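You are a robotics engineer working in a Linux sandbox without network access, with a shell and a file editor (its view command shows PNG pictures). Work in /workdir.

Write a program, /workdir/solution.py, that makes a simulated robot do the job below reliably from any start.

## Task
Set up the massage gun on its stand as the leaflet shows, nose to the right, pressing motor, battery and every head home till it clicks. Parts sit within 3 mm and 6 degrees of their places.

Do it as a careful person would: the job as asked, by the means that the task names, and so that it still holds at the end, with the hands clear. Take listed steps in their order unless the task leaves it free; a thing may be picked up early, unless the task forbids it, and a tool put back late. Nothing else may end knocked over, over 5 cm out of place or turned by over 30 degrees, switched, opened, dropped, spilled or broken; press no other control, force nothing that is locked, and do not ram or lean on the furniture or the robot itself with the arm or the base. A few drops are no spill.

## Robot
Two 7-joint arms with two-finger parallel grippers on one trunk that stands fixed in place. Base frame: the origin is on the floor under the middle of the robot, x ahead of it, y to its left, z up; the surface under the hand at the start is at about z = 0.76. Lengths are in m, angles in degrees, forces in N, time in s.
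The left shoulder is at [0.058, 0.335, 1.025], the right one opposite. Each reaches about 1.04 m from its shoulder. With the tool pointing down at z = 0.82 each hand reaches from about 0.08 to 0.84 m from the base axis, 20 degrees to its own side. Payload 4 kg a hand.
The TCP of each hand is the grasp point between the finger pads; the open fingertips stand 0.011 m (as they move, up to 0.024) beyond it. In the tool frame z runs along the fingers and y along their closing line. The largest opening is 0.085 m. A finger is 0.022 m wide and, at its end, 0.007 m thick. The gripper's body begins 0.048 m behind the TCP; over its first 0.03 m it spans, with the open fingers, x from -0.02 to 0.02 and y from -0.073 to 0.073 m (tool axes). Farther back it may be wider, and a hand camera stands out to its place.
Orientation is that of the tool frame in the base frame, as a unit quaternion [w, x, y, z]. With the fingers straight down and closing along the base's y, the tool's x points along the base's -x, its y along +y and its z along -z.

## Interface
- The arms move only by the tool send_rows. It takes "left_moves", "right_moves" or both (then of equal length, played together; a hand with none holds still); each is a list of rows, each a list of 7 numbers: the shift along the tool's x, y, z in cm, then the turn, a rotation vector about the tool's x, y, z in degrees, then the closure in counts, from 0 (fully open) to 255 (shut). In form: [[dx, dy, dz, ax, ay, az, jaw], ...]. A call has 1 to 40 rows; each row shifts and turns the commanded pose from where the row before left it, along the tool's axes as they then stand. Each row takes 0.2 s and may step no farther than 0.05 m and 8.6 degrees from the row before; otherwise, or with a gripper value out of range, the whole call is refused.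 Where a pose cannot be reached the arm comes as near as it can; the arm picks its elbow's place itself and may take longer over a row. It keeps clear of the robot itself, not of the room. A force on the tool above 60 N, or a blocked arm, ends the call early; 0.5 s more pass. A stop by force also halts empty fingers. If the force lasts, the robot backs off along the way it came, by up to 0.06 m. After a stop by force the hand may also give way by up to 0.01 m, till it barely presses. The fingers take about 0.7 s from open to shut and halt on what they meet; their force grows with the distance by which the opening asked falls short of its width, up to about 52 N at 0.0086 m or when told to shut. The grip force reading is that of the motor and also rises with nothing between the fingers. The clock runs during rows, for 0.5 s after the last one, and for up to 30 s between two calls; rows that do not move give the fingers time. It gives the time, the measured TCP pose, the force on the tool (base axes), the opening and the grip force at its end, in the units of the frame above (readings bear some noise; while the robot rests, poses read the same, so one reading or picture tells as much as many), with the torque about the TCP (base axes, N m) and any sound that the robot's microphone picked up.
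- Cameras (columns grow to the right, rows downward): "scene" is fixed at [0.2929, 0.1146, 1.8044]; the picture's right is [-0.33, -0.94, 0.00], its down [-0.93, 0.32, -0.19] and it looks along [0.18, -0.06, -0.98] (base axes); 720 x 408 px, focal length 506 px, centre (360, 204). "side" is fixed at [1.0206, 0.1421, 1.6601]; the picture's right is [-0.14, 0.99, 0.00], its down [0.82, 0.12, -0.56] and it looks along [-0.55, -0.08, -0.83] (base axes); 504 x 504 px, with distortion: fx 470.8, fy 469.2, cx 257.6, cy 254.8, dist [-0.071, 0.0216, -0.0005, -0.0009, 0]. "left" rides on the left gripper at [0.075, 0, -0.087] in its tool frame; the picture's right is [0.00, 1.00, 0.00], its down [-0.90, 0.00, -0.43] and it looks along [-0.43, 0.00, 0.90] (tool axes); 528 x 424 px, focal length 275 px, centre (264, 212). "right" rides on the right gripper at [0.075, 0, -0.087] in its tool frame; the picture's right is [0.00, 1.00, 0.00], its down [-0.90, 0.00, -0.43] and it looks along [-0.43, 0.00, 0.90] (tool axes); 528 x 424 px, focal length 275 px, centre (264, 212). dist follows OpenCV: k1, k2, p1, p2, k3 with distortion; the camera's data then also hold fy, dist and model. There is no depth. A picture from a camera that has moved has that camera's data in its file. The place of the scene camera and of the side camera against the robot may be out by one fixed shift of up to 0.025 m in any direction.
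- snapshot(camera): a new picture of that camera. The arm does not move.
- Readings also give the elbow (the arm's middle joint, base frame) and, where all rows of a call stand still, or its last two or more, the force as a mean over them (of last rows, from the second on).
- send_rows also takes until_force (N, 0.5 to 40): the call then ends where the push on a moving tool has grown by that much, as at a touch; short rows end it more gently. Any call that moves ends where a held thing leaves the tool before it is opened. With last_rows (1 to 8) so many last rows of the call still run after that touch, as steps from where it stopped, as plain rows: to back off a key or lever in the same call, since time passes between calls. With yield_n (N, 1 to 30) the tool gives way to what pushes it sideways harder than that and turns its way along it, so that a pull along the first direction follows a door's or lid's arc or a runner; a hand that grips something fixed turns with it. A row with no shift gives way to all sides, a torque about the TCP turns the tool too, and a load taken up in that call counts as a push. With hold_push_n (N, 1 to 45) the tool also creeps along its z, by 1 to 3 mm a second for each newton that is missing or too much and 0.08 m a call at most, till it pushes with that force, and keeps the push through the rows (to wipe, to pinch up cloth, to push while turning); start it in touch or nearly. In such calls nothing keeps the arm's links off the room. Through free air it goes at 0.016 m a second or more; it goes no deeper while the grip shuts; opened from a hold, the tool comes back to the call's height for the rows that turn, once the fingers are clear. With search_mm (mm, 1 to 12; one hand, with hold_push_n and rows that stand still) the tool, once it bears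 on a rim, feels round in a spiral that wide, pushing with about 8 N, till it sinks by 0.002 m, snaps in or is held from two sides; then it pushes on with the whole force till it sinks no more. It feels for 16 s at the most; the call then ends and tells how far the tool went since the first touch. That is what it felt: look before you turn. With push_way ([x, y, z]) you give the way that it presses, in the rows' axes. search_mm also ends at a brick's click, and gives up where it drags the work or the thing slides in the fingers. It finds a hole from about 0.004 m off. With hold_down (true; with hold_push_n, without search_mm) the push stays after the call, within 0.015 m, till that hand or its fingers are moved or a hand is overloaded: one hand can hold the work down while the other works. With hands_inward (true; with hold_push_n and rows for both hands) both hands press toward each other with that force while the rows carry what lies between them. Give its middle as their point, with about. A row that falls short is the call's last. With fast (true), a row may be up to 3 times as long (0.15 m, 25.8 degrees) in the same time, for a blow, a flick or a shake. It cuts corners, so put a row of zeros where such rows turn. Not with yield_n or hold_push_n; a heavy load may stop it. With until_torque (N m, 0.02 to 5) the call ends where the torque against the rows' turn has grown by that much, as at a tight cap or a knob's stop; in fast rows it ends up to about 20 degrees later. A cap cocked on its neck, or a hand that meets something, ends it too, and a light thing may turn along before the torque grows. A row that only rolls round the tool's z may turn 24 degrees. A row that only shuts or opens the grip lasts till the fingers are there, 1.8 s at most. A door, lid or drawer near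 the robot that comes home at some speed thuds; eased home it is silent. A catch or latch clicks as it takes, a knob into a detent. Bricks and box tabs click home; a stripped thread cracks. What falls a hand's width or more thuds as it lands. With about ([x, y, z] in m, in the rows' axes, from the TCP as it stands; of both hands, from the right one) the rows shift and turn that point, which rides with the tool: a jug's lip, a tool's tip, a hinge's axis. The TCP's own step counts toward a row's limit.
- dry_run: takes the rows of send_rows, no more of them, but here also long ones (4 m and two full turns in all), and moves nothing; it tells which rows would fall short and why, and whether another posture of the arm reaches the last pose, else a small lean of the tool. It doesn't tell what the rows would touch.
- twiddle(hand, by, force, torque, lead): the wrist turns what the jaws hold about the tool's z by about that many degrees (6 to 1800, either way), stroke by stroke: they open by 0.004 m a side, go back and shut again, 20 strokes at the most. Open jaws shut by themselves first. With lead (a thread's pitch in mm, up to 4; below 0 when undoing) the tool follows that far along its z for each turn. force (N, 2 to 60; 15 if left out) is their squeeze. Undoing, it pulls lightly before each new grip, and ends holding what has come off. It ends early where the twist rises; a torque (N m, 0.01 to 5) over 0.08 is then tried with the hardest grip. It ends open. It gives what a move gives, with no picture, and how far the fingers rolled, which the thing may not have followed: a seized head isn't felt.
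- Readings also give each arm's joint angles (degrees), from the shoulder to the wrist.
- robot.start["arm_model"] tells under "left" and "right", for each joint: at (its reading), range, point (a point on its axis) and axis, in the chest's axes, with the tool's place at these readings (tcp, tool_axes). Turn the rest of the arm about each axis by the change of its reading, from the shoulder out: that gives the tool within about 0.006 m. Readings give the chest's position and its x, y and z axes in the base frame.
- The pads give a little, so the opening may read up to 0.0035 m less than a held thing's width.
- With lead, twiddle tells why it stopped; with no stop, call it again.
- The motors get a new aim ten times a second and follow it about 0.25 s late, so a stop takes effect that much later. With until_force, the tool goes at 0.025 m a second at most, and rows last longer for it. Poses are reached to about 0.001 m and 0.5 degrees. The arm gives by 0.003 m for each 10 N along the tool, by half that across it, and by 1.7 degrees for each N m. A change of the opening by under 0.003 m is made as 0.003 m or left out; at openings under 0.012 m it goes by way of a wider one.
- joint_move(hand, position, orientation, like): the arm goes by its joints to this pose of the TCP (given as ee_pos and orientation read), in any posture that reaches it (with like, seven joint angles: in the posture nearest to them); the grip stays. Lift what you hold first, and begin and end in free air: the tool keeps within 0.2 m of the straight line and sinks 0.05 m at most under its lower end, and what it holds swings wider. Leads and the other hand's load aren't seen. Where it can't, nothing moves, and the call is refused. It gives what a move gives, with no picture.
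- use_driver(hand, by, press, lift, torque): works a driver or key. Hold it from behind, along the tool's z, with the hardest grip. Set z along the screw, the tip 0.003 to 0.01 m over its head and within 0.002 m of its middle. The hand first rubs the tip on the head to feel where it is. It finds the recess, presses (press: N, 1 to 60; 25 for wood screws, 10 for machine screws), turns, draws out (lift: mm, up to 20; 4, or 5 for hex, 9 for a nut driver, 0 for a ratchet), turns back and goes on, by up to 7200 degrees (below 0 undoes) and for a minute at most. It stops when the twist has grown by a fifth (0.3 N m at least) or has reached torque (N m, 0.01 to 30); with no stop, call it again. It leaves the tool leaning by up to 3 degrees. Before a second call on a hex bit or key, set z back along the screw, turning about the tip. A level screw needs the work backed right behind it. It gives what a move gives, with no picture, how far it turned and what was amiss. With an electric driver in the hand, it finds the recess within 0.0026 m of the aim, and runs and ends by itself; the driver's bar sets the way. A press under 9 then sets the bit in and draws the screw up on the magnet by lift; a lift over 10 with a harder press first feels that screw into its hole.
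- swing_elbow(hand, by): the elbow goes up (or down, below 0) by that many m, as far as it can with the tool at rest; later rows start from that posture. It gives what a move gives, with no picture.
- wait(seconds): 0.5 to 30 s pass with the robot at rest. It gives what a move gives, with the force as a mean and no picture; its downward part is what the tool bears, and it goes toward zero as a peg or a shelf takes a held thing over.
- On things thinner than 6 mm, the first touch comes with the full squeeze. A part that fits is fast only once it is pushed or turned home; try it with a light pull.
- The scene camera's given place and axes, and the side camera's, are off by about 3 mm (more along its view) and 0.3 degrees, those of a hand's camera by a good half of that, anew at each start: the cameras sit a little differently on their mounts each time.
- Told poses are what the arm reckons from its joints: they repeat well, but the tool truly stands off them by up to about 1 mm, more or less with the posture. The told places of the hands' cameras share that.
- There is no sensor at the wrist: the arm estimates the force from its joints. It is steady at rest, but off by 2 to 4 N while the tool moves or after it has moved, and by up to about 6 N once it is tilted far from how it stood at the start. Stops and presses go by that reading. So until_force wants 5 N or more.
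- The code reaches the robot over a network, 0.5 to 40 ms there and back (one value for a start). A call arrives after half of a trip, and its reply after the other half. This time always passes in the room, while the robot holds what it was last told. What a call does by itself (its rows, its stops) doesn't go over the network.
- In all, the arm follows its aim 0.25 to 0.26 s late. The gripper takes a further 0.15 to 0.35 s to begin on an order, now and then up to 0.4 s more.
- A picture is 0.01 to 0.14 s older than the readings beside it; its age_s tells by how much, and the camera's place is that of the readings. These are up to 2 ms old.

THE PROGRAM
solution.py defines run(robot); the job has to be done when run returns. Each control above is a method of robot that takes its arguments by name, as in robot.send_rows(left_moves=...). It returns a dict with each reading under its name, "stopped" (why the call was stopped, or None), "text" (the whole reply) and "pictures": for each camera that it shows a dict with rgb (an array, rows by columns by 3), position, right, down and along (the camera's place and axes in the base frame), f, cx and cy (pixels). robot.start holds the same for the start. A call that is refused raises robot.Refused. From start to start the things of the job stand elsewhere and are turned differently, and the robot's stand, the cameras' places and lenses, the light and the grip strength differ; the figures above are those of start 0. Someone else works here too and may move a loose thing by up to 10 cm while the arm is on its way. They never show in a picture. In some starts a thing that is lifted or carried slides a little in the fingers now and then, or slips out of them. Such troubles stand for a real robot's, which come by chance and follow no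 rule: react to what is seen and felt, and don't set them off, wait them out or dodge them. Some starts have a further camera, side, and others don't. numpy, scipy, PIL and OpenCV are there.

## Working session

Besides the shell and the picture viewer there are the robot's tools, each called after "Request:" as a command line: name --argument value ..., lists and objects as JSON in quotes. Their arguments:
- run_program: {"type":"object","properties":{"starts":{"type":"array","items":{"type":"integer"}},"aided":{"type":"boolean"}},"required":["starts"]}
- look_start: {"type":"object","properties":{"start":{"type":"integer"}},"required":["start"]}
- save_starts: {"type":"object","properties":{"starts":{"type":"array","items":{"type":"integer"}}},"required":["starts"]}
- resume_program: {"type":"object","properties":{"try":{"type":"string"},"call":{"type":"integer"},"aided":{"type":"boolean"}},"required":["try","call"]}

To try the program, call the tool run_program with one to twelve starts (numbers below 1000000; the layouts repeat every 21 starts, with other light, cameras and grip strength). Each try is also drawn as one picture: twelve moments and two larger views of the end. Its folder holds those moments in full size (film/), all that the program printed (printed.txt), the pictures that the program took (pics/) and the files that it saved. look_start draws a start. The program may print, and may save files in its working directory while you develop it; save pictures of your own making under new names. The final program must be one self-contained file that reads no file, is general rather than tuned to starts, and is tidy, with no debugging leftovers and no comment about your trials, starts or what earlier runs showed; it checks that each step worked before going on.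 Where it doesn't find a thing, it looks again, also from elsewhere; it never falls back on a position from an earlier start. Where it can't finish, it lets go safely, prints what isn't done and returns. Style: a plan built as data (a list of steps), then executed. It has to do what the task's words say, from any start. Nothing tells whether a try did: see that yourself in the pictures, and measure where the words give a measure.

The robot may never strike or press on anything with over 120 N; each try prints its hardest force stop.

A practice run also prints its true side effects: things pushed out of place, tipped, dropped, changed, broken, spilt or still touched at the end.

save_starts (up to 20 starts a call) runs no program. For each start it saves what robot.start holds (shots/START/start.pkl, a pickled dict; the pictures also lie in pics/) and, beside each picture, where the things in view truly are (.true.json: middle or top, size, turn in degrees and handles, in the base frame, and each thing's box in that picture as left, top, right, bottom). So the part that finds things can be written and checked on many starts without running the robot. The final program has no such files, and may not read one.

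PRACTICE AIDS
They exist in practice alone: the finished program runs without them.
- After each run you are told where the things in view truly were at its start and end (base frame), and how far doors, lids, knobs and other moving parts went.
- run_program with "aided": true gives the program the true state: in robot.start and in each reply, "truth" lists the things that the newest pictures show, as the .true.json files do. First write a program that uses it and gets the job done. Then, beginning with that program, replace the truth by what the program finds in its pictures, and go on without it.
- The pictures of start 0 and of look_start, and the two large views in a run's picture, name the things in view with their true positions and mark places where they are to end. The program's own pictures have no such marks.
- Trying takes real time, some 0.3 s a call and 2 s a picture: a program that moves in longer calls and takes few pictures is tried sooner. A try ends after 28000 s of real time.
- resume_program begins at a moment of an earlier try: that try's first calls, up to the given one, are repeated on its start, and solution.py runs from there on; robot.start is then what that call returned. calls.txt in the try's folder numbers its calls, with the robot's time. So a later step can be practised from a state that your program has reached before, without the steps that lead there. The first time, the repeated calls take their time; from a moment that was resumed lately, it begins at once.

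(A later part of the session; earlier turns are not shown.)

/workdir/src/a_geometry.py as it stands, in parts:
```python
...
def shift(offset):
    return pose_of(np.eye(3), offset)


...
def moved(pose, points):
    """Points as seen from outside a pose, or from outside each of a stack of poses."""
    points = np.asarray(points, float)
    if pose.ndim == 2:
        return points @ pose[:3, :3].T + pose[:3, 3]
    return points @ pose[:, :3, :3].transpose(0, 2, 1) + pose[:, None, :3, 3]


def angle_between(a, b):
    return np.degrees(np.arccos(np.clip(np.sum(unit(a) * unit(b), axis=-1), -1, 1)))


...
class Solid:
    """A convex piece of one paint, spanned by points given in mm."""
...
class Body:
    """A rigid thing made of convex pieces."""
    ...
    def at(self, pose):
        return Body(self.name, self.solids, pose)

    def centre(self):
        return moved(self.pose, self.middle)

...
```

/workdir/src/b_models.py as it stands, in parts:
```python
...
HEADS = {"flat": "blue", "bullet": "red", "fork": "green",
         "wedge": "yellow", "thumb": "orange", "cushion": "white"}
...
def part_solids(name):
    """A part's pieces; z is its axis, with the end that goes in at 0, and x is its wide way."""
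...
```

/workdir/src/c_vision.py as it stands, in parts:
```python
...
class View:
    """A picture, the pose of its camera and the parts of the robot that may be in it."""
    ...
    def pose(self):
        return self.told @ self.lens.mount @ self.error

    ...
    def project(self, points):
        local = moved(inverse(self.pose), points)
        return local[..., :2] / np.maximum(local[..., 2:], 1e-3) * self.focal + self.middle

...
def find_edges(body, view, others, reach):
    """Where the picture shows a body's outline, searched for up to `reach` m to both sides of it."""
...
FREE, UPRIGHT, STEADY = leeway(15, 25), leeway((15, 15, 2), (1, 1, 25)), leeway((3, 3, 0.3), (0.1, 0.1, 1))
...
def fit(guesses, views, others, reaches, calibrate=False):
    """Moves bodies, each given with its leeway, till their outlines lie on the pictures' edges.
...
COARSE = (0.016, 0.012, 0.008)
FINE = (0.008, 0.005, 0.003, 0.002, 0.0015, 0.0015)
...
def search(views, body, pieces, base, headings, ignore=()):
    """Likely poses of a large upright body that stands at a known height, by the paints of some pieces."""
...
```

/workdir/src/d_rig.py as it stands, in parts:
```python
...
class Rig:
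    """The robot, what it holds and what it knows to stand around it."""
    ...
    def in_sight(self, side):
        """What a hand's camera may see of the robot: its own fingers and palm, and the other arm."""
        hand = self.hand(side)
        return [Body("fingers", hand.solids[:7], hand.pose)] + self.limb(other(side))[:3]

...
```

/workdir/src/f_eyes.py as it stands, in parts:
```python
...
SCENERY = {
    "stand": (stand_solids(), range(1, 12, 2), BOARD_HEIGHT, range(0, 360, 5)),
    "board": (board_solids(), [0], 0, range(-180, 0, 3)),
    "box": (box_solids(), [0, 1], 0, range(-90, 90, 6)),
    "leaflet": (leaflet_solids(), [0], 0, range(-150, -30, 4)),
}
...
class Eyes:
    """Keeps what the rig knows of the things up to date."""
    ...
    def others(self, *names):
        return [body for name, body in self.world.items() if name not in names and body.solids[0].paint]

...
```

Request:
run_program --starts '[0,1,2,3,4,5,6,7,8,9,10]' --aided true

```text
start 0: the program ran to its end; ended at 168 s after 104 calls; force stops 0; side effects: none; picture: runs/010_start0/film.png
truly, at the start (base frame, m): gun stand middle [0.552, 0.041, 0.79], turned -91.0 degrees; gun handle middle [0.496, -0.168, 0.836], turned -91.0 degrees; gun motor middle [0.502, 0.301, 0.819], turned -91.0 degrees; spare battery middle [0.652, -0.242, 0.793], turned 103.0 degrees; flat head middle [0.61, -0.186, 0.789], turned -60.0 degrees; bullet head middle [0.573, -0.249, 0.817], turned -1.0 degrees; fork head middle [0.529, -0.255, 0.785], turned -1.0 degrees; wedge head middle [0.58, 0.331, 0.814], turned -1.0 degrees; thumb head middle [0.654, 0.25, 0.814], turned -1.0 degrees; cushion head middle [0.579, 0.251, 0.812], turned -1.0 degrees; ball head middle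 [0.655, 0.33, 0.818], turned -1.0 degrees; grey latch tongue middle [0.723, -0.124, 0.904], turned to 0.0 degrees (shut 0.0, open 20.0); A-marked box front latch middle [0.733, -0.124, 0.911], turned to 165.0 degrees (shut 0.0, open 165.0); drying board middle [0.576, 0.041, 0.779], turned -91.0 degrees; red gym shorts middle [0.602, 0.516, 0.79], its own corners (two of the hem, then the upper outer ends) [[0.558, 0.403, 0.785], [0.531, 0.518, 0.761], [0.678, 0.552, 0.762], [0.578, 0.382, 0.767]], the middle of its top edge [0.725, 0.481, 0.776], 19% lying open; A-marked box middle [0.873, -0.124, 0.848], turned 0.0 degrees
truly, at the end (base frame, m): gun stand middle [0.552, 0.041, 0.79], turned -91.0 degrees; gun handle middle [0.496, -0.168, 0.836], turned -91.0 degrees; gun motor middle [0.502, 0.301, 0.819], turned -91.0 degrees; spare battery middle [0.652, -0.242, 0.793], turned 103.0 degrees; flat head middle [0.61, -0.186, 0.789], turned -60.0 degrees; bullet head middle [0.573, -0.249, 0.817], turned -1.0 degrees; fork head middle [0.529, -0.255, 0.785], turned -1.0 degrees; wedge head middle [0.58, 0.331, 0.814], turned -1.0 degrees; thumb head middle [0.654, 0.25, 0.814], turned -1.0 degrees; cushion head middle [0.579, 0.251, 0.812], turned -1.0 degrees; ball head middle [0.655, 0.33, 0.818], turned -1.0 degrees; drying board middle [0.576, 0.041, 0.779], turned -91.0 degrees; massage gun leaflet middle [0.853, 0.249, 0.893], turned -86.0 degrees; grey latch tongue middle [0.723, -0.124, 0.904], turned to 0.0 degrees (shut 0.0, open 20.0); A-marked box front latch middle [0.733, -0.124, 0.911], turned to 165.0 degrees (shut 0.0, open 165.0); red gym shorts middle [0.602, 0.516, 0.79], its own corners (two of the hem, then the upper outer ends) [[0.558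, 0.403, 0.785], [0.531, 0.518, 0.761], [0.678, 0.552, 0.762], [0.578, 0.382, 0.767]], the middle of its top edge [0.725, 0.481, 0.776], 19% lying open
truly, parts that move: grey latch tongue turns from 0 (shut) to 20 (open) degrees: 0 at the start, 0 to 0 on the way, 0 at the end; A-marked box front latch turns from 0 (shut) to 165 (open) degrees: 165 at the start, 165 to 165 on the way, 165 at the end; kitchen scale tare button slides from 0 (shut) to 2 (open) mm: -0 at the start, -0 to -0 on the way, -0 at the end; A-marked box rear latch turns from 0 (shut) to 165 (open) degrees: 165 at the start, 165 to 165 on the way, 165 at the end

start 1: the program ran to its end; ended at 160 s after 99 calls; force stops 0; side effects: none; picture: runs/010_start1/film.png
truly, at the start (base frame, m): gun stand middle [0.608, -0.027, 0.79], turned -89.0 degrees; gun handle middle [0.709, -0.334, 0.836], turned 80.0 degrees; gun motor middle [0.549, 0.23, 0.819], turned -89.0 degrees; spare battery middle [0.776, -0.328, 0.786], turned -32.0 degrees; flat head middle [0.6, -0.225, 0.788], turned -117.0 degrees; bullet head middle [0.64, -0.317, 0.817], turned 1.0 degrees; fork head middle [0.519, -0.254, 0.782], turned -80.0 degrees; wedge head middle [0.626, 0.263, 0.814], turned 1.0 degrees; thumb head middle [0.703, 0.185, 0.814], turned 1.0 degrees; cushion head middle [0.628, 0.183, 0.812], turned 1.0 degrees; ball head middle [0.701, 0.265, 0.818], turned 1.0 degrees; drying board middle [0.633, -0.027, 0.779], turned -89.0 degrees; grey latch tongue middle [0.773, -0.174, 0.904], turned to 0.0 degrees (shut 0.0, open 20.0); A-marked box front latch middle [0.783, -0.174, 0.911], turned to 165.0 degrees (shut 0.0, open 165.0); red gym shorts middle [0.652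, 0.466, 0.79], its own corners (two of the hem, then the upper outer ends) [[0.608, 0.353, 0.785], [0.581, 0.468, 0.761], [0.728, 0.502, 0.762], [0.628, 0.332, 0.767]], the middle of its top edge [0.775, 0.431, 0.776], 19% lying open
truly, at the end (base frame, m): gun stand middle [0.608, -0.027, 0.79], turned -89.0 degrees; gun handle middle [0.709, -0.334, 0.836], turned 80.0 degrees; gun motor middle [0.549, 0.23, 0.819], turned -89.0 degrees; spare battery middle [0.776, -0.328, 0.786], turned -32.0 degrees; flat head middle [0.6, -0.225, 0.788], turned -117.0 degrees; bullet head middle [0.64, -0.317, 0.817], turned 1.0 degrees; fork head middle [0.519, -0.254, 0.782], turned -80.0 degrees; wedge head middle [0.626, 0.263, 0.814], turned 1.0 degrees; thumb head middle [0.703, 0.185, 0.814], turned 1.0 degrees; cushion head middle [0.628, 0.183, 0.812], turned 1.0 degrees; ball head middle [0.701, 0.265, 0.818], turned 1.0 degrees; drying board middle [0.633, -0.027, 0.779], turned -89.0 degrees; massage gun leaflet middle [0.888, 0.179, 0.893], turned -92.0 degrees; grey latch tongue middle [0.773, -0.174, 0.904], turned to 0.0 degrees (shut 0.0, open 20.0); A-marked box front latch middle [0.783, -0.174, 0.911], turned to 165.0 degrees (shut 0.0, open 165.0); red gym shorts middle [0.652, 0.466, 0.79], its own corners (two of the hem, then the upper outer ends) [[0.608, 0.353, 0.785], [0.581, 0.468, 0.761], [0.728, 0.502, 0.762], [0.628, 0.332, 0.767]], the middle of its top edge [0.775, 0.431, 0.776], 19% lying open
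truly, parts that move: grey latch tongue turns from 0 (shut) to 20 (open) degrees: 0 at the start, 0 to 0 on the way, 0 at the end; A-marked box front latch turns from 0 (shut) to 165 (open) degrees: 165 at the start, 165 to 165 on the way, 165 at the end; collar grip turns from 0 (shut) to 40 (open) degrees: -0 at the start, -0 to -0 on the way, -0 at the end

start 2: the program ran to its end; ended at 174 s after 107 calls; force stops 0; side effects: none; picture: runs/010_start2/film.png
truly, at the start (base frame, m): gun stand middle [0.556, -0.028, 0.79], turned -98.0 degrees; gun handle middle [0.519, -0.224, 0.836], turned -89.0 degrees; gun motor middle [0.513, 0.245, 0.819], turned -89.0 degrees; spare battery middle [0.686, -0.334, 0.793], turned -119.0 degrees; flat head middle [0.597, -0.223, 0.808], turned 1.0 degrees; bullet head middle [0.598, -0.303, 0.817], turned 1.0 degrees; fork head middle [0.474, -0.335, 0.777], turned -179.0 degrees; wedge head middle [0.59, 0.277, 0.814], turned 1.0 degrees; thumb head middle [0.666, 0.198, 0.814], turned 1.0 degrees; cushion head middle [0.591, 0.197, 0.812], turned 1.0 degrees; ball head middle [0.665, 0.278, 0.818], turned 1.0 degrees; grey latch tongue middle [0.723, -0.174, 0.904], turned to 0.0 degrees (shut 0.0, open 20.0); A-marked box front latch middle [0.733, -0.174, 0.911], turned to 165.0 degrees (shut 0.0, open 165.0); drying board middle [0.594, -0.013, 0.779], turned -89.0 degrees; A-marked box middle [0.873, -0.174, 0.848], turned 0.0 degrees
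truly, at the end (base frame, m): gun stand middle [0.556, -0.028, 0.79], turned -98.0 degrees; gun handle middle [0.519, -0.224, 0.836], turned -89.0 degrees; gun motor middle [0.513, 0.245, 0.819], turned -89.0 degrees; spare battery middle [0.686, -0.334, 0.793], turned -119.0 degrees; flat head middle [0.597, -0.223, 0.808], turned 1.0 degrees; bullet head middle [0.598, -0.303, 0.817], turned 1.0 degrees; fork head middle [0.474, -0.335, 0.777], turned -179.0 degrees; wedge head middle [0.59, 0.277, 0.814], turned 1.0 degrees; thumb head middle [0.666, 0.198, 0.814], turned 1.0 degrees; cushion head middle [0.591, 0.197, 0.812], turned 1.0 degrees; ball head middle [0.665, 0.278, 0.818], turned 1.0 degrees; drying board middle [0.594, -0.013, 0.779], turned -89.0 degrees; massage gun leaflet middle [0.852, 0.177, 0.893], turned -87.0 degrees; red gym shorts middle [0.602, 0.466, 0.79], its own corners (two of the hem, then the upper outer ends) [[0.558, 0.353, 0.785], [0.531, 0.468, 0.761], [0.678, 0.502, 0.762], [0.578, 0.332, 0.767]], the middle of its top edge [0.725, 0.431, 0.776], 19% lying open; grey latch tongue middle [0.723, -0.174, 0.904], turned to 0.0 degrees (shut 0.0, open 20.0); A-marked box front latch middle [0.733, -0.174, 0.911], turned to 165.0 degrees (shut 0.0, open 165.0)
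truly, parts that move: grey latch tongue turns from 0 (shut) to 20 (open) degrees: 0 at the start, 0 to 0 on the way, 0 at the end; A-marked box front latch turns from 0 (shut) to 165 (open) degrees: 165 at the start, 165 to 165 on the way, 165 at the end; kitchen scale tare button slides from 0 (shut) to 2 (open) mm: -0 at the start, -0 to -0 on the way, -0 at the end; A-marked box rear latch turns from 0 (shut) to 165 (open) degrees: 165 at the start, 165 to 165 on the way, 165 at the end; collar grip turns from 0 (shut) to 40 (open) degrees: -0 at the start, -0 to -0 on the way, -0 at the end

start 3: the program ran to its end; ended at 168 s after 103 calls; force stops 0; side effects: none; picture: runs/010_start3/film.png
truly, at the start (base frame, m): gun stand middle [0.618, -0.117, 0.79], turned -90.0 degrees; gun handle middle [0.544, -0.325, 0.836], turned 0.0 degrees; gun motor middle [0.564, 0.142, 0.819], turned -90.0 degrees; spare battery middle [0.717, -0.379, 0.793], turned 135.0 degrees; flat head middle [0.593, -0.355, 0.788], turned -143.0 degrees; bullet head middle [0.696, -0.527, 0.772], turned -84.0 degrees; fork head middle [0.522, -0.445, 0.777], turned 29.0 degrees; wedge head middle [0.641, 0.173, 0.814], turned 0.0 degrees; thumb head middle [0.717, 0.094, 0.814], turned 0.0 degrees; cushion head middle [0.642, 0.093, 0.812], turned 0.0 degrees; ball head middle [0.716, 0.174, 0.818], turned 0.0 degrees; grey latch tongue middle [0.773, -0.274, 0.904], turned to 0.0 degrees (shut 0.0, open 20.0); A-marked box front latch middle [0.783, -0.274, 0.911], turned to 165.0 degrees (shut 0.0, open 165.0); drying board middle [0.643, -0.117, 0.779], turned -90.0 degrees; red gym shorts middle [0.652, 0.366, 0.79], its own corners (two of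 the hem, then the upper outer ends) [[0.608, 0.253, 0.785], [0.581, 0.368, 0.761], [0.728, 0.402, 0.762], [0.628, 0.232, 0.767]], the middle of its top edge [0.775, 0.331, 0.776], 19% lying open
truly, at the end (base frame, m): gun stand middle [0.618, -0.117, 0.79], turned -90.0 degrees; gun handle middle [0.544, -0.325, 0.836], turned 0.0 degrees; gun motor middle [0.564, 0.142, 0.819], turned -90.0 degrees; spare battery middle [0.717, -0.379, 0.793], turned 135.0 degrees; flat head middle [0.593, -0.355, 0.788], turned -143.0 degrees; bullet head middle [0.696, -0.527, 0.772], turned -84.0 degrees; fork head middle [0.522, -0.445, 0.777], turned 29.0 degrees; wedge head middle [0.641, 0.173, 0.814], turned 0.0 degrees; thumb head middle [0.717, 0.094, 0.814], turned 0.0 degrees; cushion head middle [0.642, 0.093, 0.812], turned 0.0 degrees; ball head middle [0.716, 0.174, 0.818], turned 0.0 degrees; drying board middle [0.643, -0.117, 0.779], turned -90.0 degrees; massage gun leaflet middle [0.884, 0.099, 0.893], turned -89.0 degrees; red gym shorts middle [0.652, 0.366, 0.79], its own corners (two of the hem, then the upper outer ends) [[0.608, 0.253, 0.785], [0.581, 0.368, 0.761], [0.728, 0.402, 0.762], [0.628, 0.232, 0.767]], the middle of its top edge [0.775, 0.331, 0.776], 19% lying open; grey latch tongue middle [0.773, -0.274, 0.904], turned to 0.0 degrees (shut 0.0, open 20.0); A-marked box front latch middle [0.783, -0.274, 0.911], turned to 165.0 degrees (shut 0.0, open 165.0)
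truly, parts that move: grey latch tongue turns from 0 (shut) to 20 (open) degrees: 0 at the start, 0 to 0 on the way, 0 at the end; A-marked box front latch turns from 0 (shut) to 165 (open) degrees: 165 at the start, 165 to 165 on the way, 165 at the end; kitchen scale tare button slides from 0 (shut) to 2 (open) mm: -0 at the start, -0 to -0 on the way, -0 at the end

start 4: the program ran to its end; ended at 177 s after 102 calls; force stops 0; side effects: none; picture: runs/010_start4/film.png
truly, at the start (base frame, m): gun stand middle [0.61, -0.052, 0.79], turned -88.0 degrees; gun handle middle [0.544, -0.278, 0.836], turned -92.0 degrees; gun motor middle [0.546, 0.205, 0.819], turned -88.0 degrees; spare battery middle [0.874, -0.32, 0.779], turned -170.0 degrees; flat head middle [0.644, -0.261, 0.808], turned 2.0 degrees; bullet head middle [0.7, -0.272, 0.786], turned 48.0 degrees; fork head middle [0.567, -0.344, 0.815], turned 2.0 degrees; wedge head middle [0.623, 0.239, 0.814], turned 2.0 degrees; thumb head middle [0.701, 0.162, 0.814], turned 2.0 degrees; cushion head middle [0.626, 0.159, 0.812], turned 2.0 degrees; ball head middle [0.697, 0.242, 0.818], turned 2.0 degrees; drying board middle [0.635, -0.051, 0.779], turned -88.0 degrees; red gym shorts middle [0.652, 0.466, 0.79], its own corners (two of the hem, then the upper outer ends) [[0.608, 0.353, 0.785], [0.581, 0.468, 0.761], [0.728, 0.502, 0.762], [0.628, 0.332, 0.767]], the middle of its top edge [0.775, 0.431, 0.776], 19% lying open; grey latch tongue middle [0.77, -0.204, 0.904], turned to 0.0 degrees (shut 0.0, open 20.0); A-marked box front latch middle [0.779, -0.203, 0.911], turned to 165.0 degrees (shut 0.0, open 165.0); massage gun leaflet middle [0.91, 0.213, 0.893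], turned -90.0 degrees
truly, at the end (base frame, m): gun stand middle [0.61, -0.052, 0.79], turned -88.0 degrees; gun handle middle [0.544, -0.278, 0.836], turned -92.0 degrees; gun motor middle [0.546, 0.205, 0.819], turned -88.0 degrees; spare battery middle [0.874, -0.32, 0.779], turned -170.0 degrees; flat head middle [0.644, -0.261, 0.808], turned 2.0 degrees; bullet head middle [0.7, -0.272, 0.786], turned 48.0 degrees; fork head middle [0.567, -0.344, 0.815], turned 2.0 degrees; wedge head middle [0.623, 0.239, 0.814], turned 2.0 degrees; thumb head middle [0.701, 0.162, 0.814], turned 2.0 degrees; cushion head middle [0.626, 0.159, 0.812], turned 2.0 degrees; ball head middle [0.697, 0.242, 0.818], turned 2.0 degrees; drying board middle [0.635, -0.051, 0.779], turned -88.0 degrees; massage gun leaflet middle [0.91, 0.213, 0.893], turned -90.0 degrees; grey latch tongue middle [0.77, -0.204, 0.904], turned to 0.0 degrees (shut 0.0, open 20.0); A-marked box front latch middle [0.779, -0.203, 0.911], turned to 165.0 degrees (shut 0.0, open 165.0); red gym shorts middle [0.652, 0.466, 0.79], its own corners (two of the hem, then the upper outer ends) [[0.608, 0.353, 0.785], [0.581, 0.468, 0.761], [0.728, 0.502, 0.762], [0.628, 0.332, 0.767]], the middle of its top edge [0.775, 0.431, 0.776], 19% lying open
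truly, parts that move: grey latch tongue turns from 0 (shut) to 20 (open) degrees: 0 at the start, 0 to 0 on the way, 0 at the end; A-marked box front latch turns from 0 (shut) to 165 (open) degrees: 165 at the start, 165 to 165 on the way, 165 at the end; kitchen scale tare button slides from 0 (shut) to 2 (open) mm: -0 at the start, -0 to -0 on the way, -0 at the end; collar grip turns from 0 (shut) to 40 (open) degrees: -0 at the start, -0 to -0 on the way, -0 at the end; collar grip turns from 0 (shut) to 40 (open) degrees: -0 at the start, -0 to -0 on the way, -0 at the end; collar grip turns from 0 (shut) to 40 (open) degrees: -0 at the start, -0 to -0 on the way, -0 at the end; collar grip turns from 0 (shut) to 40 (open) degrees: -0 at the start, -0 to -0 on the way, -0 at the end

start 5: the program ran to its end; ended at 181 s after 106 calls; force stops 0; side effects: none; picture: runs/010_start5/film.png
truly, at the start (base frame, m): gun stand middle [0.62, -0.015, 0.79], turned -90.0 degrees; gun handle middle [0.545, -0.211, 0.836], turned 38.0 degrees; gun motor middle [0.567, 0.244, 0.819], turned -90.0 degrees; spare battery middle [0.737, -0.273, 0.793], turned 88.0 degrees; flat head middle [0.686, -0.206, 0.789], turned 100.0 degrees; bullet head middle [0.645, -0.305, 0.817], turned 0.0 degrees; fork head middle [0.521, -0.286, 0.778], turned -21.0 degrees; wedge head middle [0.645, 0.275, 0.814], turned 0.0 degrees; thumb head middle [0.72, 0.195, 0.814], turned 0.0 degrees; cushion head middle [0.645, 0.195, 0.812], turned 0.0 degrees; ball head middle [0.72, 0.275, 0.818], turned 0.0 degrees; grey latch tongue middle [0.773, -0.174, 0.904], turned to 0.0 degrees (shut 0.0, open 20.0); A-marked box front latch middle [0.783, -0.174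, 0.911], turned to 165.0 degrees (shut 0.0, open 165.0); drying board middle [0.645, -0.015, 0.779], turned -90.0 degrees
truly, at the end (base frame, m): gun stand middle [0.62, -0.015, 0.79], turned -90.0 degrees; gun handle middle [0.545, -0.211, 0.836], turned 38.0 degrees; gun motor middle [0.567, 0.244, 0.819], turned -90.0 degrees; spare battery middle [0.737, -0.273, 0.793], turned 88.0 degrees; flat head middle [0.686, -0.206, 0.789], turned 100.0 degrees; bullet head middle [0.645, -0.305, 0.817], turned 0.0 degrees; fork head middle [0.521, -0.286, 0.778], turned -21.0 degrees; wedge head middle [0.645, 0.275, 0.814], turned 0.0 degrees; thumb head middle [0.72, 0.195, 0.814], turned 0.0 degrees; cushion head middle [0.645, 0.195, 0.812], turned 0.0 degrees; ball head middle [0.72, 0.275, 0.818], turned 0.0 degrees; drying board middle [0.645, -0.015, 0.779], turned -90.0 degrees; massage gun leaflet middle [0.903, 0.215, 0.893], turned -94.0 degrees; grey latch tongue middle [0.773, -0.174, 0.904], turned to 0.0 degrees (shut 0.0, open 20.0); A-marked box front latch middle [0.783, -0.174, 0.911], turned to 165.0 degrees (shut 0.0, open 165.0); red gym shorts middle [0.652, 0.466, 0.79], its own corners (two of the hem, then the upper outer ends) [[0.608, 0.353, 0.785], [0.581, 0.468, 0.761], [0.728, 0.502, 0.762], [0.628, 0.332, 0.767]], the middle of its top edge [0.775, 0.431, 0.776], 19% lying open
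truly, parts that move: grey latch tongue turns from 0 (shut) to 20 (open) degrees: 0 at the start, 0 to 0 on the way, 0 at the end; A-marked box front latch turns from 0 (shut) to 165 (open) degrees: 165 at the start, 165 to 165 on the way, 165 at the end; kitchen scale tare button slides from 0 (shut) to 2 (open) mm: -0 at the start, -0 to -0 on the way, -0 at the end

start 6: the program ran to its end; ended at 185 s after 117 calls; force stops 0; side effects: none; picture: runs/010_start6/film.png
truly, at the start (base frame, m): gun stand middle [0.658, -0.06, 0.79], turned -89.0 degrees; gun handle middle [0.616, -0.296, 0.836], turned -90.0 degrees; gun motor middle [0.598, 0.197, 0.819], turned -89.0 degrees; spare battery middle [0.81, -0.379, 0.79], turned -20.0 degrees; flat head middle [0.732, -0.263, 0.789], turned -35.0 degrees; bullet head middle [0.738, -0.312, 0.786], turned 136.0 degrees; fork head middle [0.647, -0.356, 0.785], turned 7.0 degrees; wedge head middle [0.675, 0.23, 0.814], turned 1.0 degrees; thumb head middle [0.752, 0.152, 0.814], turned 1.0 degrees; cushion head middle [0.677, 0.15, 0.812], turned 1.0 degrees; ball head middle [0.75, 0.232, 0.818], turned 1.0 degrees
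truly, at the end (base frame, m): gun stand middle [0.658, -0.06, 0.79], turned -89.0 degrees; gun handle middle [0.616, -0.296, 0.836], turned -90.0 degrees; gun motor middle [0.598, 0.197, 0.819], turned -89.0 degrees; spare battery middle [0.81, -0.379, 0.79], turned -20.0 degrees; flat head middle [0.732, -0.263, 0.789], turned -35.0 degrees; bullet head middle [0.738, -0.312, 0.786], turned 136.0 degrees; fork head middle [0.647, -0.356, 0.785], turned 7.0 degrees; wedge head middle [0.675, 0.23, 0.814], turned 1.0 degrees; thumb head middle [0.752, 0.152, 0.814], turned 1.0 degrees; cushion head middle [0.677, 0.15, 0.812], turned 1.0 degrees; ball head middle [0.75, 0.232, 0.818], turned 1.0 degrees; drying board middle [0.683, -0.06, 0.779], turned -89.0 degrees; massage gun leaflet middle [0.967, 0.121, 0.893], turned -88.0 degrees; red gym shorts middle [0.702, 0.416, 0.79], its own corners (two of the hem, then the upper outer ends) [[0.658, 0.303, 0.785], [0.631, 0.418, 0.761], [0.778, 0.452, 0.762], [0.678, 0.282, 0.767]], the middle of its top edge [0.825, 0.381, 0.776], 19% lying open; grey latch tongue middle [0.823, -0.224, 0.904], turned to 0.0 degrees (shut 0.0, open 20.0); A-marked box front latch middle [0.833, -0.224, 0.911], turned to 165.0 degrees (shut 0.0, open 165.0)
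truly, parts that move: grey latch tongue turns from 0 (shut) to 20 (open) degrees: 0 at the start, 0 to 0 on the way, 0 at the end; A-marked box front latch turns from 0 (shut) to 165 (open) degrees: 165 at the start, 165 to 165 on the way, 165 at the end; kitchen scale tare button slides from 0 (shut) to 2 (open) mm: -0 at the start, -0 to -0 on the way, -0 at the end; collar grip turns from 0 (shut) to 40 (open) degrees: -0 at the start, -0 to -0 on the way, -0 at the end

start 7: the program ran to its end; ended at 171 s after 106 calls; force stops 0; side effects: none; picture: runs/010_start7/film.png
truly, at the start (base frame, m): gun stand middle [0.57, -0.065, 0.79], turned -90.0 degrees; gun handle middle [0.517, -0.275, 0.836], turned -90.0 degrees; gun motor middle [0.517, 0.194, 0.819], turned -90.0 degrees; spare battery middle [0.755, -0.388, 0.779], turned -23.0 degrees; flat head middle [0.595, -0.275, 0.808], turned 0.0 degrees; bullet head middle [0.595, -0.355, 0.817], turned 0.0 degrees; fork head middle [0.473, -0.398, 0.777], turned -167.0 degrees; wedge head middle [0.595, 0.225, 0.814], turned 0.0 degrees; thumb head middle [0.67, 0.145, 0.814], turned 0.0 degrees; cushion head middle [0.595, 0.145, 0.812], turned 0.0 degrees; ball head middle [0.67, 0.225, 0.818], turned 0.0 degrees; grey latch tongue middle [0.723, -0.224, 0.904], turned to 0.0 degrees (shut 0.0, open 20.0); A-marked box front latch middle [0.733, -0.224, 0.911], turned to 165.0 degrees (shut 0.0, open 165.0); drying board middle [0.595, -0.065, 0.779], turned -90.0 degrees; red gym shorts middle [0.602, 0.416, 0.79], its own corners (two of the hem, then the upper outer ends) [[0.558, 0.303, 0.785], [0.531, 0.418, 0.761], [0.678, 0.452, 0.762], [0.578, 0.282, 0.767]],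 the middle of its top edge [0.725, 0.381, 0.776], 19% lying open
truly, at the end (base frame, m): gun stand middle [0.57, -0.065, 0.79], turned -90.0 degrees; gun handle middle [0.517, -0.275, 0.836], turned -90.0 degrees; gun motor middle [0.517, 0.194, 0.819], turned -90.0 degrees; spare battery middle [0.755, -0.388, 0.779], turned -23.0 degrees; flat head middle [0.595, -0.275, 0.808], turned 0.0 degrees; bullet head middle [0.595, -0.355, 0.817], turned 0.0 degrees; fork head middle [0.473, -0.398, 0.777], turned -167.0 degrees; wedge head middle [0.595, 0.225, 0.814], turned 0.0 degrees; thumb head middle [0.67, 0.145, 0.814], turned 0.0 degrees; cushion head middle [0.595, 0.145, 0.812], turned 0.0 degrees; ball head middle [0.67, 0.225, 0.818], turned 0.0 degrees; drying board middle [0.595, -0.065, 0.779], turned -90.0 degrees; massage gun leaflet middle [0.823, 0.129, 0.893], turned -90.0 degrees; red gym shorts middle [0.602, 0.416, 0.79], its own corners (two of the hem, then the upper outer ends) [[0.558, 0.303, 0.785], [0.531, 0.418, 0.761], [0.678, 0.452, 0.762], [0.578, 0.282, 0.767]], the middle of its top edge [0.725, 0.381, 0.776], 19% lying open; grey latch tongue middle [0.723, -0.224, 0.904], turned to 0.0 degrees (shut 0.0, open 20.0); A-marked box front latch middle [0.733, -0.224, 0.911], turned to 165.0 degrees (shut 0.0, open 165.0)
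truly, parts that move: grey latch tongue turns from 0 (shut) to 20 (open) degrees: 0 at the start, 0 to 0 on the way, 0 at the end; A-marked box front latch turns from 0 (shut) to 165 (open) degrees: 165 at the start, 165 to 165 on the way, 165 at the end; kitchen scale tare button slides from 0 (shut) to 2 (open) mm: -0 at the start, -0 to -0 on the way, -0 at the end

start 8: the program ran to its end; ended at 202 s after 116 calls; force stops 0; side effects: none; picture: runs/010_start8/film.png
truly, at the start (base frame, m): gun stand middle [0.666, 0.035, 0.79], turned -88.0 degrees; gun handle middle [0.595, -0.164, 0.836], turned -159.0 degrees; gun motor middle [0.606, 0.292, 0.819], turned -88.0 degrees; spare battery middle [0.918, -0.296, 0.779], turned 175.0 degrees; flat head middle [0.752, -0.156, 0.789], turned -15.0 degrees; bullet head middle [0.614, -0.389, 0.772], turned 79.0 degrees; fork head middle [0.619, -0.257, 0.815], turned 2.0 degrees; wedge head middle [0.683, 0.325, 0.814], turned 2.0 degrees; thumb head middle [0.76, 0.247, 0.814], turned 2.0 degrees; cushion head middle [0.685, 0.245, 0.812], turned 2.0 degrees; ball head middle [0.758, 0.327, 0.818], turned 2.0 degrees
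truly, at the end (base frame, m): gun stand middle [0.666, 0.035, 0.79], turned -88.0 degrees; gun handle middle [0.595, -0.164, 0.836], turned -159.0 degrees; gun motor middle [0.606, 0.292, 0.819], turned -88.0 degrees; spare battery middle [0.918, -0.296, 0.779], turned 175.0 degrees; flat head middle [0.752, -0.156, 0.789], turned -15.0 degrees; bullet head middle [0.614, -0.389, 0.772], turned 79.0 degrees; fork head middle [0.619, -0.257, 0.815], turned 2.0 degrees; wedge head middle [0.683, 0.325, 0.814], turned 2.0 degrees; thumb head middle [0.76, 0.247, 0.814], turned 2.0 degrees; cushion head middle [0.685, 0.245, 0.812], turned 2.0 degrees; ball head middle [0.758, 0.327, 0.818], turned 2.0 degrees; drying board middle [0.691, 0.035, 0.779], turned -88.0 degrees; massage gun leaflet middle [0.947, 0.26, 0.893], turned -87.0 degrees; red gym shorts middle [0.702, 0.516, 0.79], its own corners (two of the hem, then the upper outer ends) [[0.658, 0.403, 0.785], [0.631, 0.518, 0.761], [0.778, 0.552, 0.762], [0.678, 0.382, 0.767]], the middle of its top edge [0.825, 0.481, 0.776], 19% lying open; grey latch tongue middle [0.823, -0.124, 0.904], turned to 0.0 degrees (shut 0.0, open 20.0); A-marked box front latch middle [0.833, -0.124, 0.911], turned to 165.0 degrees (shut 0.0, open 165.0)
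truly, parts that move: grey latch tongue turns from 0 (shut) to 20 (open) degrees: 0 at the start, 0 to 0 on the way, 0 at the end; A-marked box front latch turns from 0 (shut) to 165 (open) degrees: 165 at the start, 165 to 165 on the way, 165 at the end; collar grip turns from 0 (shut) to 40 (open) degrees: -0 at the start, -0 to -0 on the way, -0 at the end; collar grip turns from 0 (shut) to 40 (open) degrees: -0 at the start, -0 to -0 on the way, -0 at the end; collar grip turns from 0 (shut) to 40 (open) degrees: -0 at the start, -0 to -0 on the way, -0 at the end; kitchen scale tare button slides from 0 (shut) to 2 (open) mm: -0 at the start, -0 to -0 on the way, -0 at the end

start 9: the program ran to its end; ended at 183 s after 111 calls; force stops 0; side effects: none; picture: runs/010_start9/film.png
truly, at the start (base frame, m): gun stand middle [0.624, 0.091, 0.79], turned -89.0 degrees; gun handle middle [0.551, -0.114, 0.836], turned 38.0 degrees; gun motor middle [0.565, 0.348, 0.819], turned -89.0 degrees; spare battery middle [0.717, -0.208, 0.793], turned -40.0 degrees; flat head middle [0.612, -0.108, 0.789], turned -85.0 degrees; bullet head middle [0.604, -0.181, 0.803], turned 124.0 degrees; fork head middle [0.611, -0.244, 0.783], turned -4.0 degrees; wedge head middle [0.642, 0.381, 0.814], turned 1.0 degrees; thumb head middle [0.719, 0.303, 0.814], turned 1.0 degrees; cushion head middle [0.644, 0.301, 0.812], turned 1.0 degrees; ball head middle [0.717, 0.383, 0.818], turned 1.0 degrees; grey latch tongue middle [0.773, -0.074, 0.904], turned to 0.0 degrees (shut 0.0, open 20.0); A-marked box front latch middle [0.783, -0.074, 0.911], turned to 165.0 degrees (shut 0.0, open 165.0); red gym shorts middle [0.652, 0.566, 0.79], its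 own corners (two of the hem, then the upper outer ends) [[0.608, 0.453, 0.785], [0.581, 0.568, 0.761], [0.728, 0.602, 0.762], [0.628, 0.432, 0.767]], the middle of its top edge [0.775, 0.531, 0.776], 19% lying open; drying board middle [0.649, 0.091, 0.779], turned -89.0 degrees
truly, at the end (base frame, m): gun stand middle [0.624, 0.091, 0.79], turned -89.0 degrees; gun handle middle [0.551, -0.114, 0.836], turned 38.0 degrees; gun motor middle [0.565, 0.348, 0.819], turned -89.0 degrees; spare battery middle [0.717, -0.208, 0.793], turned -40.0 degrees; flat head middle [0.612, -0.108, 0.789], turned -85.0 degrees; bullet head middle [0.604, -0.181, 0.803], turned 124.0 degrees; fork head middle [0.611, -0.244, 0.783], turned -4.0 degrees; wedge head middle [0.642, 0.381, 0.814], turned 1.0 degrees; thumb head middle [0.719, 0.303, 0.814], turned 1.0 degrees; cushion head middle [0.644, 0.301, 0.812], turned 1.0 degrees; ball head middle [0.717, 0.383, 0.818], turned 1.0 degrees; red gym shorts middle [0.652, 0.566, 0.79], its own corners (two of the hem, then the upper outer ends) [[0.608, 0.453, 0.785], [0.581, 0.568, 0.761], [0.728, 0.602, 0.762], [0.628, 0.432, 0.767]], the middle of its top edge [0.775, 0.531, 0.776], 19% lying open; massage gun leaflet middle [0.898, 0.305, 0.893], turned -95.0 degrees; drying board middle [0.649, 0.091, 0.779], turned -89.0 degrees; grey latch tongue middle [0.773, -0.074, 0.904], turned to 0.0 degrees (shut 0.0, open 20.0); A-marked box front latch middle [0.783, -0.074, 0.911], turned to 165.0 degrees (shut 0.0, open 165.0)
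truly, parts that move: grey latch tongue turns from 0 (shut) to 20 (open) degrees: 0 at the start, 0 to 0 on the way, 0 at the end; A-marked box front latch turns from 0 (shut) to 165 (open) degrees: 165 at the start, 165 to 165 on the way, 165 at the end; kitchen scale tare button slides from 0 (shut) to 2 (open) mm: -0 at the start, -0 to -0 on the way, -0 at the end

start 10: the program ran to its end; ended at 187 s after 110 calls; force stops 0; side effects: none; picture: runs/010_start10/film.png
truly, at the start (base frame, m): gun stand middle [0.665, 0.087, 0.79], turned 106.0 degrees; gun handle middle [0.598, -0.117, 0.836], turned 10.0 degrees; gun motor middle [0.62, 0.336, 0.819], turned -90.0 degrees; spare battery middle [0.772, -0.206, 0.793], turned 85.0 degrees; flat head middle [0.732, -0.139, 0.789], turned -126.0 degrees; bullet head middle [0.654, -0.176, 0.786], turned 162.0 degrees; fork head middle [0.566, -0.213, 0.775], turned 158.0 degrees; wedge head middle [0.698, 0.366, 0.814], turned 0.0 degrees; thumb head middle [0.773, 0.286, 0.814], turned 0.0 degrees; cushion head middle [0.698, 0.286, 0.812], turned 0.0 degrees; ball head middle [0.773, 0.366, 0.818], turned 0.0 degrees; drying board middle [0.697, 0.076, 0.779], turned -90.0 degrees; red gym shorts middle [0.702, 0.566, 0.79], its own corners (two of the hem, then the upper outer ends) [[0.658, 0.454, 0.785], [0.631, 0.568, 0.761], [0.778, 0.602, 0.762], [0.678, 0.432, 0.767]], the middle of its top edge [0.825, 0.532, 0.776], 19% lying open
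truly, at the end (base frame, m): gun stand middle [0.665, 0.087, 0.79], turned 106.0 degrees; gun handle middle [0.598, -0.117, 0.836], turned 10.0 degrees; gun motor middle [0.62, 0.336, 0.819], turned -90.0 degrees; spare battery middle [0.772, -0.206, 0.793], turned 85.0 degrees; flat head middle [0.732, -0.139, 0.789], turned -126.0 degrees; bullet head middle [0.654, -0.176, 0.786], turned 162.0 degrees; fork head middle [0.566, -0.213, 0.775], turned 158.0 degrees; wedge head middle [0.698, 0.366, 0.814], turned 0.0 degrees; thumb head middle [0.773, 0.286, 0.814], turned 0.0 degrees; cushion head middle [0.698, 0.286, 0.812], turned 0.0 degrees; ball head middle [0.764, 0.375, 0.822], turned -10.0 degrees; drying board middle [0.697, 0.076, 0.779], turned -90.0 degrees; massage gun leaflet middle [0.972, 0.302, 0.893], turned -90.0 degrees; red gym shorts middle [0.702, 0.566, 0.79], its own corners (two of the hem, then the upper outer ends) [[0.658, 0.454, 0.785], [0.631, 0.568, 0.761], [0.778, 0.602, 0.762], [0.678, 0.432, 0.767]], the middle of its top edge [0.825, 0.532, 0.776], 19% lying open; grey latch tongue middle [0.823, -0.073, 0.904], turned to 0.0 degrees (shut 0.0, open 20.0); A-marked box front latch middle [0.833, -0.073, 0.911], turned to 165.0 degrees (shut 0.0, open 165.0)
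truly, parts that move: grey latch tongue turns from 0 (shut) to 20 (open) degrees: 0 at the start, 0 to 0 on the way, 0 at the end; A-marked box front latch turns from 0 (shut) to 165 (open) degrees: 165 at the start, 165 to 165 on the way, 165 at the end; kitchen scale tare button slides from 0 (shut) to 2 (open) mm: -0 at the start, -0 to -0 on the way, -0 at the end
```

```bash
cd /workdir; cat runs/010_start10/notes.txt | cut -c1-150; for s in 0 1 2 3 4 5 6 7 8 9; do echo "== $s"; python3 - <<E
import re,numpy as np
for l in open('runs/010_start$s/notes.txt'):
    m=re.search(r'\] (\w+) (q[-\d.]+)? ?err\[(.*)\] tilt([\d.]+)/(\d+)',l)
    if not m:
        if 'heap' not in l and not re.search(r'\] (box|leaflet|board) \$',l): print(l.strip()[:150])
        continue
    e=np.array(m[3].split(),float)
    if m[1] in('box','leaflet'): bad=np.linalg.norm(e)>12
    else: bad=np.linalg.norm(e)>(2.5 if m[2] else 4) or abs(float(m[4])-int(m[5]))>(3 if m[2] else 6) or (m[2] and float(m[2][1:])<0.3)
    if bad: print(l.strip())
E
done
```

```text
[32 85s 203r] stand err[-1.56 -0.17  0.94] tilt0.1/0
[32 85s 203r] board err[-0.51 -0.51  0.27] tilt0.1/0
[32 85s 203r] box err[-1.59 -0.24  0.91] tilt0.0/0
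[32 85s 203r] leaflet err[ 3.48 -2.45 -0.51] tilt0.0/0
[32 85s 203r] heap 0 
[32 85s 203r] flat err[-0.35 -0.77  3.32] tilt71.1/75
[32 85s 203r] bullet err[0.68 0.21 2.97] tilt89.9/92
[32 85s 203r] fork err[ 0.1  -0.84  1.71] tilt79.7/78
[32 85s 203r] wedge err[ 1.21 -2.94  0.65] tilt0.3/0
[32 85s 203r] thumb err[ 0.23 -2.78  2.32] tilt0.2/0
[32 85s 203r] motor err[ -0.77 -14.08   1.38] tilt1.1/0
[32 85s 203r] cushion err[ 0.54 -2.28  1.09] tilt2.4/0
[32 85s 203r] handle err[-0.11 -1.73  4.33] tilt0.4/0
[32 85s 203r] battery err[0.67 0.37 2.25] tilt89.4/90
[32 85s 203r] ball err[ 139.53 -106.31   -4.67] tilt77.3/0
[40 95s 214r] battery q0.59 err[0.29 0.21 0.41] tilt89.7/90
[47 103s 221r] handle q0.15 err[ 0.7  -0.65  0.8 ] tilt0.1/0
[56 113s 231r] flat q0.47 err[ 0.56 -0.72  0.1 ] tilt73.9/75
[63 122s 241r] bullet q0.58 err[0.12 0.33 0.46] tilt91.9/92
[72 135s 253r] fork q0.49 err[ 0.05 -0.57  1.55] tilt77.5/78
[83 149s 265r] motor q0.42 err[ -0.23 -11.95   0.2 ] tilt1.6/0
[88 158s 276r] ball Traceback (most recent call last):
  File "solution.py", line 1371, in run
    vs=eyes.close_views(rig.world[n],2)
  File "solution.py", line 1320, in close_views
    views.append(self.close_view(points, sides, distance, self.others(body.name), [*earlier, *views]))
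                 ~~~~~~~~~~~~~~~^^^^^^^^^^^^^^^^^^^^^^^^^^^^^^^^^^^^^^^^^^^^^^^^^^^^^^^^^^^^^^^^^^^^^
  File "solution.py", line 1314, in close_view
    return self.rig.look(sides, target, eyes, costs, **options)
           ~~~~~~~~~~~~~^^^^^^^^^^^^^^^^^^^^^^^^^^^^^^^^^^^^^^^
  File "solution.py", line 1066, in look
    if self.travel(side, tools[i], clear_way=clear_way and tries == 0):
       ~~~~~~~~~~~^^^^^^^^^^^^^^^^^^^^^^^^^^^^^^^^^^^^^^^^^^^^^^^^^^^^
  File "solution.py", line 1037, in travel
    self.swing(side, start, end)
    ~~~~~~~~~~^^^^^^^^^^^^^^^^^^
  File "solution.py", line 1010, in swing
    raise Trouble(f"the {side} arm was stopped on its way: {reply['stopped']}")
<run_path>.Trouble: the left arm was stopped on its way: None

[96 168s 287r] wedge q0.73 err[-0.27 -0.52  0.54] tilt0.4/0
[103 178s 296r] thumb q0.58 err[-0.83 -0.86  1.13] tilt0.6/0
[110 187s 305r] cushion q0.63 err[-0.67 -0.67 -0.84] tilt0.3/0
== 0
[31 78s 161r] motor err[-0.57 -7.86  2.27] tilt0.3/0
[74 129s 210r] motor q0.28 err[  0.4  -10.97  -0.21] tilt1.3/0
== 1
[31 82s 196r] wedge err[ 0.87 -3.48  1.98] tilt0.3/0
[31 82s 196r] thumb err[ 0.66 -3.87  1.98] tilt0.2/0
[31 82s 196r] motor err[ -0.81 -13.91   0.5 ] tilt0.6/0
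[31 82s 196r] ball err[ 0.99 -3.89  2.02] tilt0.1/0
[46 102s 220r] handle q0.29 err[-0.51 -0.48  0.58] tilt0.2/0
[71 128s 248r] motor q0.50 err[ -0.11 -11.49   0.73] tilt1.2/0
== 2
[32 83s 185r] motor err[ -0.52 -11.58  -1.45] tilt0.6/0
[32 83s 185r] handle err[ 1.55 -0.43  6.16] tilt0.8/0
[49 103s 205r] handle q0.25 err[-0.62 -0.05 -0.54] tilt0.2/0
[78 139s 245r] motor q0.41 err[ -0.06 -11.12  -0.58] tilt1.4/0
[107 174s 282r] cushion q0.27 err[-0.29  1.23 -1.72] tilt1.4/0
== 3
[33 84s 182r] bullet err[-11.27   1.68  -1.28] tilt84.1/92
[33 84s 182r] fork err[-0.48  6.94 16.44] tilt12.5/75
[33 84s 182r] motor err[ -0.5  -11.61  -1.92] tilt0.2/0
[68 126s 224r] fork q-0.60 err[-2.68  1.61  8.89] tilt19.2/75
[74 135s 234r] motor q0.47 err[ -0.4  -10.98  -0.61] tilt0.9/0
[103 168s 270r] cushion q-0.15 err[-0.64 -0.51 -1.14] tilt3.7/0
== 4
[31 78s 160r] motor err[  0.59 -10.04  -0.32] tilt0.4/0
[31 78s 160r] battery err[-7.32  2.41 -1.03] tilt81.1/90
[48 107s 185r] handle q0.17 err[ 0.82  0.01 -0.51] tilt0.0/0
[73 135s 212r] motor q0.41 err[  0.19 -10.71  -0.67] tilt1.5/0
== 5
[32 85s 214r] wedge err[ 1.61 -1.82 -3.52] tilt0.2/0
[32 85s 214r] motor err[-0.06 -9.48  1.27] tilt0.9/0
[77 142s 271r] motor q0.43 err[ -0.2  -11.1   -0.16] tilt1.0/0
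== 6
[34 86s 190r] motor err[ -0.72 -10.97   1.15] tilt0.2/0
[50 106s 212r] handle q0.16 err[0.09 0.17 0.29] tilt0.4/0
[84 147s 253r] motor q0.33 err[  0.4  -10.7   -0.43] tilt1.1/0
== 7
[32 83s 192r] motor err[ -0.38 -11.6    0.24] tilt0.3/0
[78 139s 252r] motor q0.51 err[  0.13 -11.44  -0.24] tilt1.4/0
[84 146s 259r] ball q0.66 err[ 1.61  0.01 -0.99] tilt5.3/0
== 8
[34 84s 191r] bullet err[-2.94  1.54  2.43] tilt94.4/92
[34 84s 191r] motor err[ -1.95 -12.58   1.71] tilt0.3/0
[34 84s 191r] handle err[-1.58  0.39  3.75] tilt0.7/0
[34 84s 191r] battery err[-3.13  2.38 -1.97] tilt85.4/90
[82 160s 268r] motor q0.36 err[-0.34 -9.8  -0.2 ] tilt1.3/0
== 9
[33 84s 190r] motor err[  0.14 -11.22   0.1 ] tilt0.2/0
[82 148s 259r] motor q0.38 err[ -0.08 -10.13  -0.87] tilt1.5/0
```

```bash
cd /workdir; cat > dev/off.py <<'E'
# offline helpers: loads the modules, logs and draws overlays
import sys,pickle,glob,time;sys.path[:0]=['/workdir','/workdir/dev']
for _f in sorted(glob.glob('/workdir/src/[a-z]_*.py')): exec(compile(open(_f).read(),_f,'exec'))
np.set_printoptions(precision=2,suppress=True,linewidth=200)
TN={'battery':'spare battery','handle':'gun handle','motor':'gun motor','stand':'gun stand','board':'drying board','box':'A-marked box','leaflet':'massage gun leaflet',**{n:n+' head' for n in list(HEADS)+['ball']}}
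def solids_of(n): return SCENERY[n][0] if n in SCENERY else part_solids(n)
def rundir(r):
    return r if '/' in str(r) else sorted(glob.glob(f'/workdir/runs/01[01]_start{r}'))[-1] if isinstance(r,int) else '/workdir/runs/'+r
def load(r,calibrated=False):
    d=rundir(r);L=pickle.load(open(d+'/log.pkl','rb'))
    class R: start=L['start']
    rig=Rig(R);V=[]
    if calibrated:
        for h,(m,g) in L['worlds'][-1]['lenses'].items(): rig.lenses[h].mount,rig.lenses[h].gains=m,g
    for l in L['log']:
        if l['side']=='scene': continue
        rig.now=l['now'];pic=dict(l['pic'],rgb=cv2.imread(f"{d}/pics/{l['call']:03d}_{l['side']}.png")[:,:,::-1])
        v=View(pic,rig.lenses[l['side']],rig.in_sight(l['side']));v.tag=l['tag'];v.side=l['side'];v.l=l;V.append(v)
    rig.now=L['start']
    return rig,V,L
def setworld(rig,w):
    rig.world.clear()
    for n,p in w['world'].items():
        if n.startswith('heap'):
            if 'heaps' in w: rig.world[n]=Body(n,[Solid(w['heaps'][n]*1000)],p)
        elif n in TN: rig.world[n]=Body(n,solids_of(n),p)
def err(b,T):
    t=T.get(TN.get(b.name))
    if t is None: return ''
    c=moved(b.pose,[0.003,0,0.033]) if b.name=='motor' else b.centre()
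    return f"err{(c-t['centre'])*1000} tilt{angle_between(b.pose[:3,2],Z):.1f}/{t['tilt']}"
def draw(view,bodies,others=(),centre=None,half=70,zoom=4,reach=0.002,gam=0.7):
    c=view.project(bodies[0].centre() if centre is None else centre).round().astype(int)
    M=np.array([[zoom,0,(half-c[0])*zoom],[0,zoom,(half-c[1])*zoom]],float)
    im=cv2.warpAffine((view.rgb[:,:,::-1]**gam*255).astype(np.uint8),M,(int(2*half*zoom),)*2,flags=cv2.INTER_CUBIC)
    for b in bodies:
        e=find_edges(b,view,[o for o in list(others)+list(bodies) if o is not b],reach)
        px=view.project(e.points)
        for p,n,o,w in zip(px,e.normals,e.offsets,e.weights):
            cv2.circle(im,tuple((M@[*p,1]).round().astype(int).tolist()),1,(255,0,255),-1)
            if w>0.15: cv2.circle(im,tuple((M@[*(p+n*o),1]).round().astype(int).tolist()),1,(0,255,0),-1)
    return im
def sheet(ims,cols,name='a'):
    ims=list(ims)+[np.zeros_like(ims[0])]*(-len(ims)%cols)
    cv2.imwrite(f'/workdir/v/{name}.png',np.vstack([np.hstack(ims[i:i+cols]) for i in range(0,len(ims),cols)]))
def yaw(P): return np.degrees(np.arctan2(P[1,0],P[0,0]))
E
cat > /tmp/a.py <<'E'
exec(open('/workdir/dev/off.py').read())
ims=[]
for s,n in ((3,'fork'),(3,'cushion'),(10,'handle')):
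    rig,V,L=load(s,True);setworld(rig,L['worlds'][-1]);e=Eyes(rig)
    for v in V:
        if v.tag==n: ims.append(draw(v,[rig.world[n]],e.others(n),half=100 if n=='handle' else 75,zoom=1.5 if n=='handle' else 2))
rig,V,L=load(10,True);setworld(rig,L['worlds'][0]);e=Eyes(rig)
b=rig.world['ball'].at(rig.world['board'].pose@shift([-.29,.075,.02]))
for v in V[:6]: ims.append(draw(v,[b],e.others('ball'),half=37.5,zoom=4))
print(fit([(b,UPRIGHT)],V[:6],e.others('ball'),COARSE+FINE)[0][1:],fit([(rig.world['ball'],FREE)],V[:6],e.others('ball'),FINE)[0][1:])
sheet(ims,4)
E
python3 /tmp/a.py
```

```text
[ WARN:0@0.291] global loadsave.cpp:275 findDecoder imread_('/workdir/runs/010_start3/pics/003_left.png'): can't open/read file: check file path/integrity
Traceback (most recent call last):
  File "/tmp/a.py", line 4, in <module>
    rig,V,L=load(s,True);setworld(rig,L['worlds'][-1]);e=Eyes(rig)
            ~~~~^^^^^^^^
  File "<string>", line 17, in load
TypeError: 'NoneType' object is not subscriptable
```

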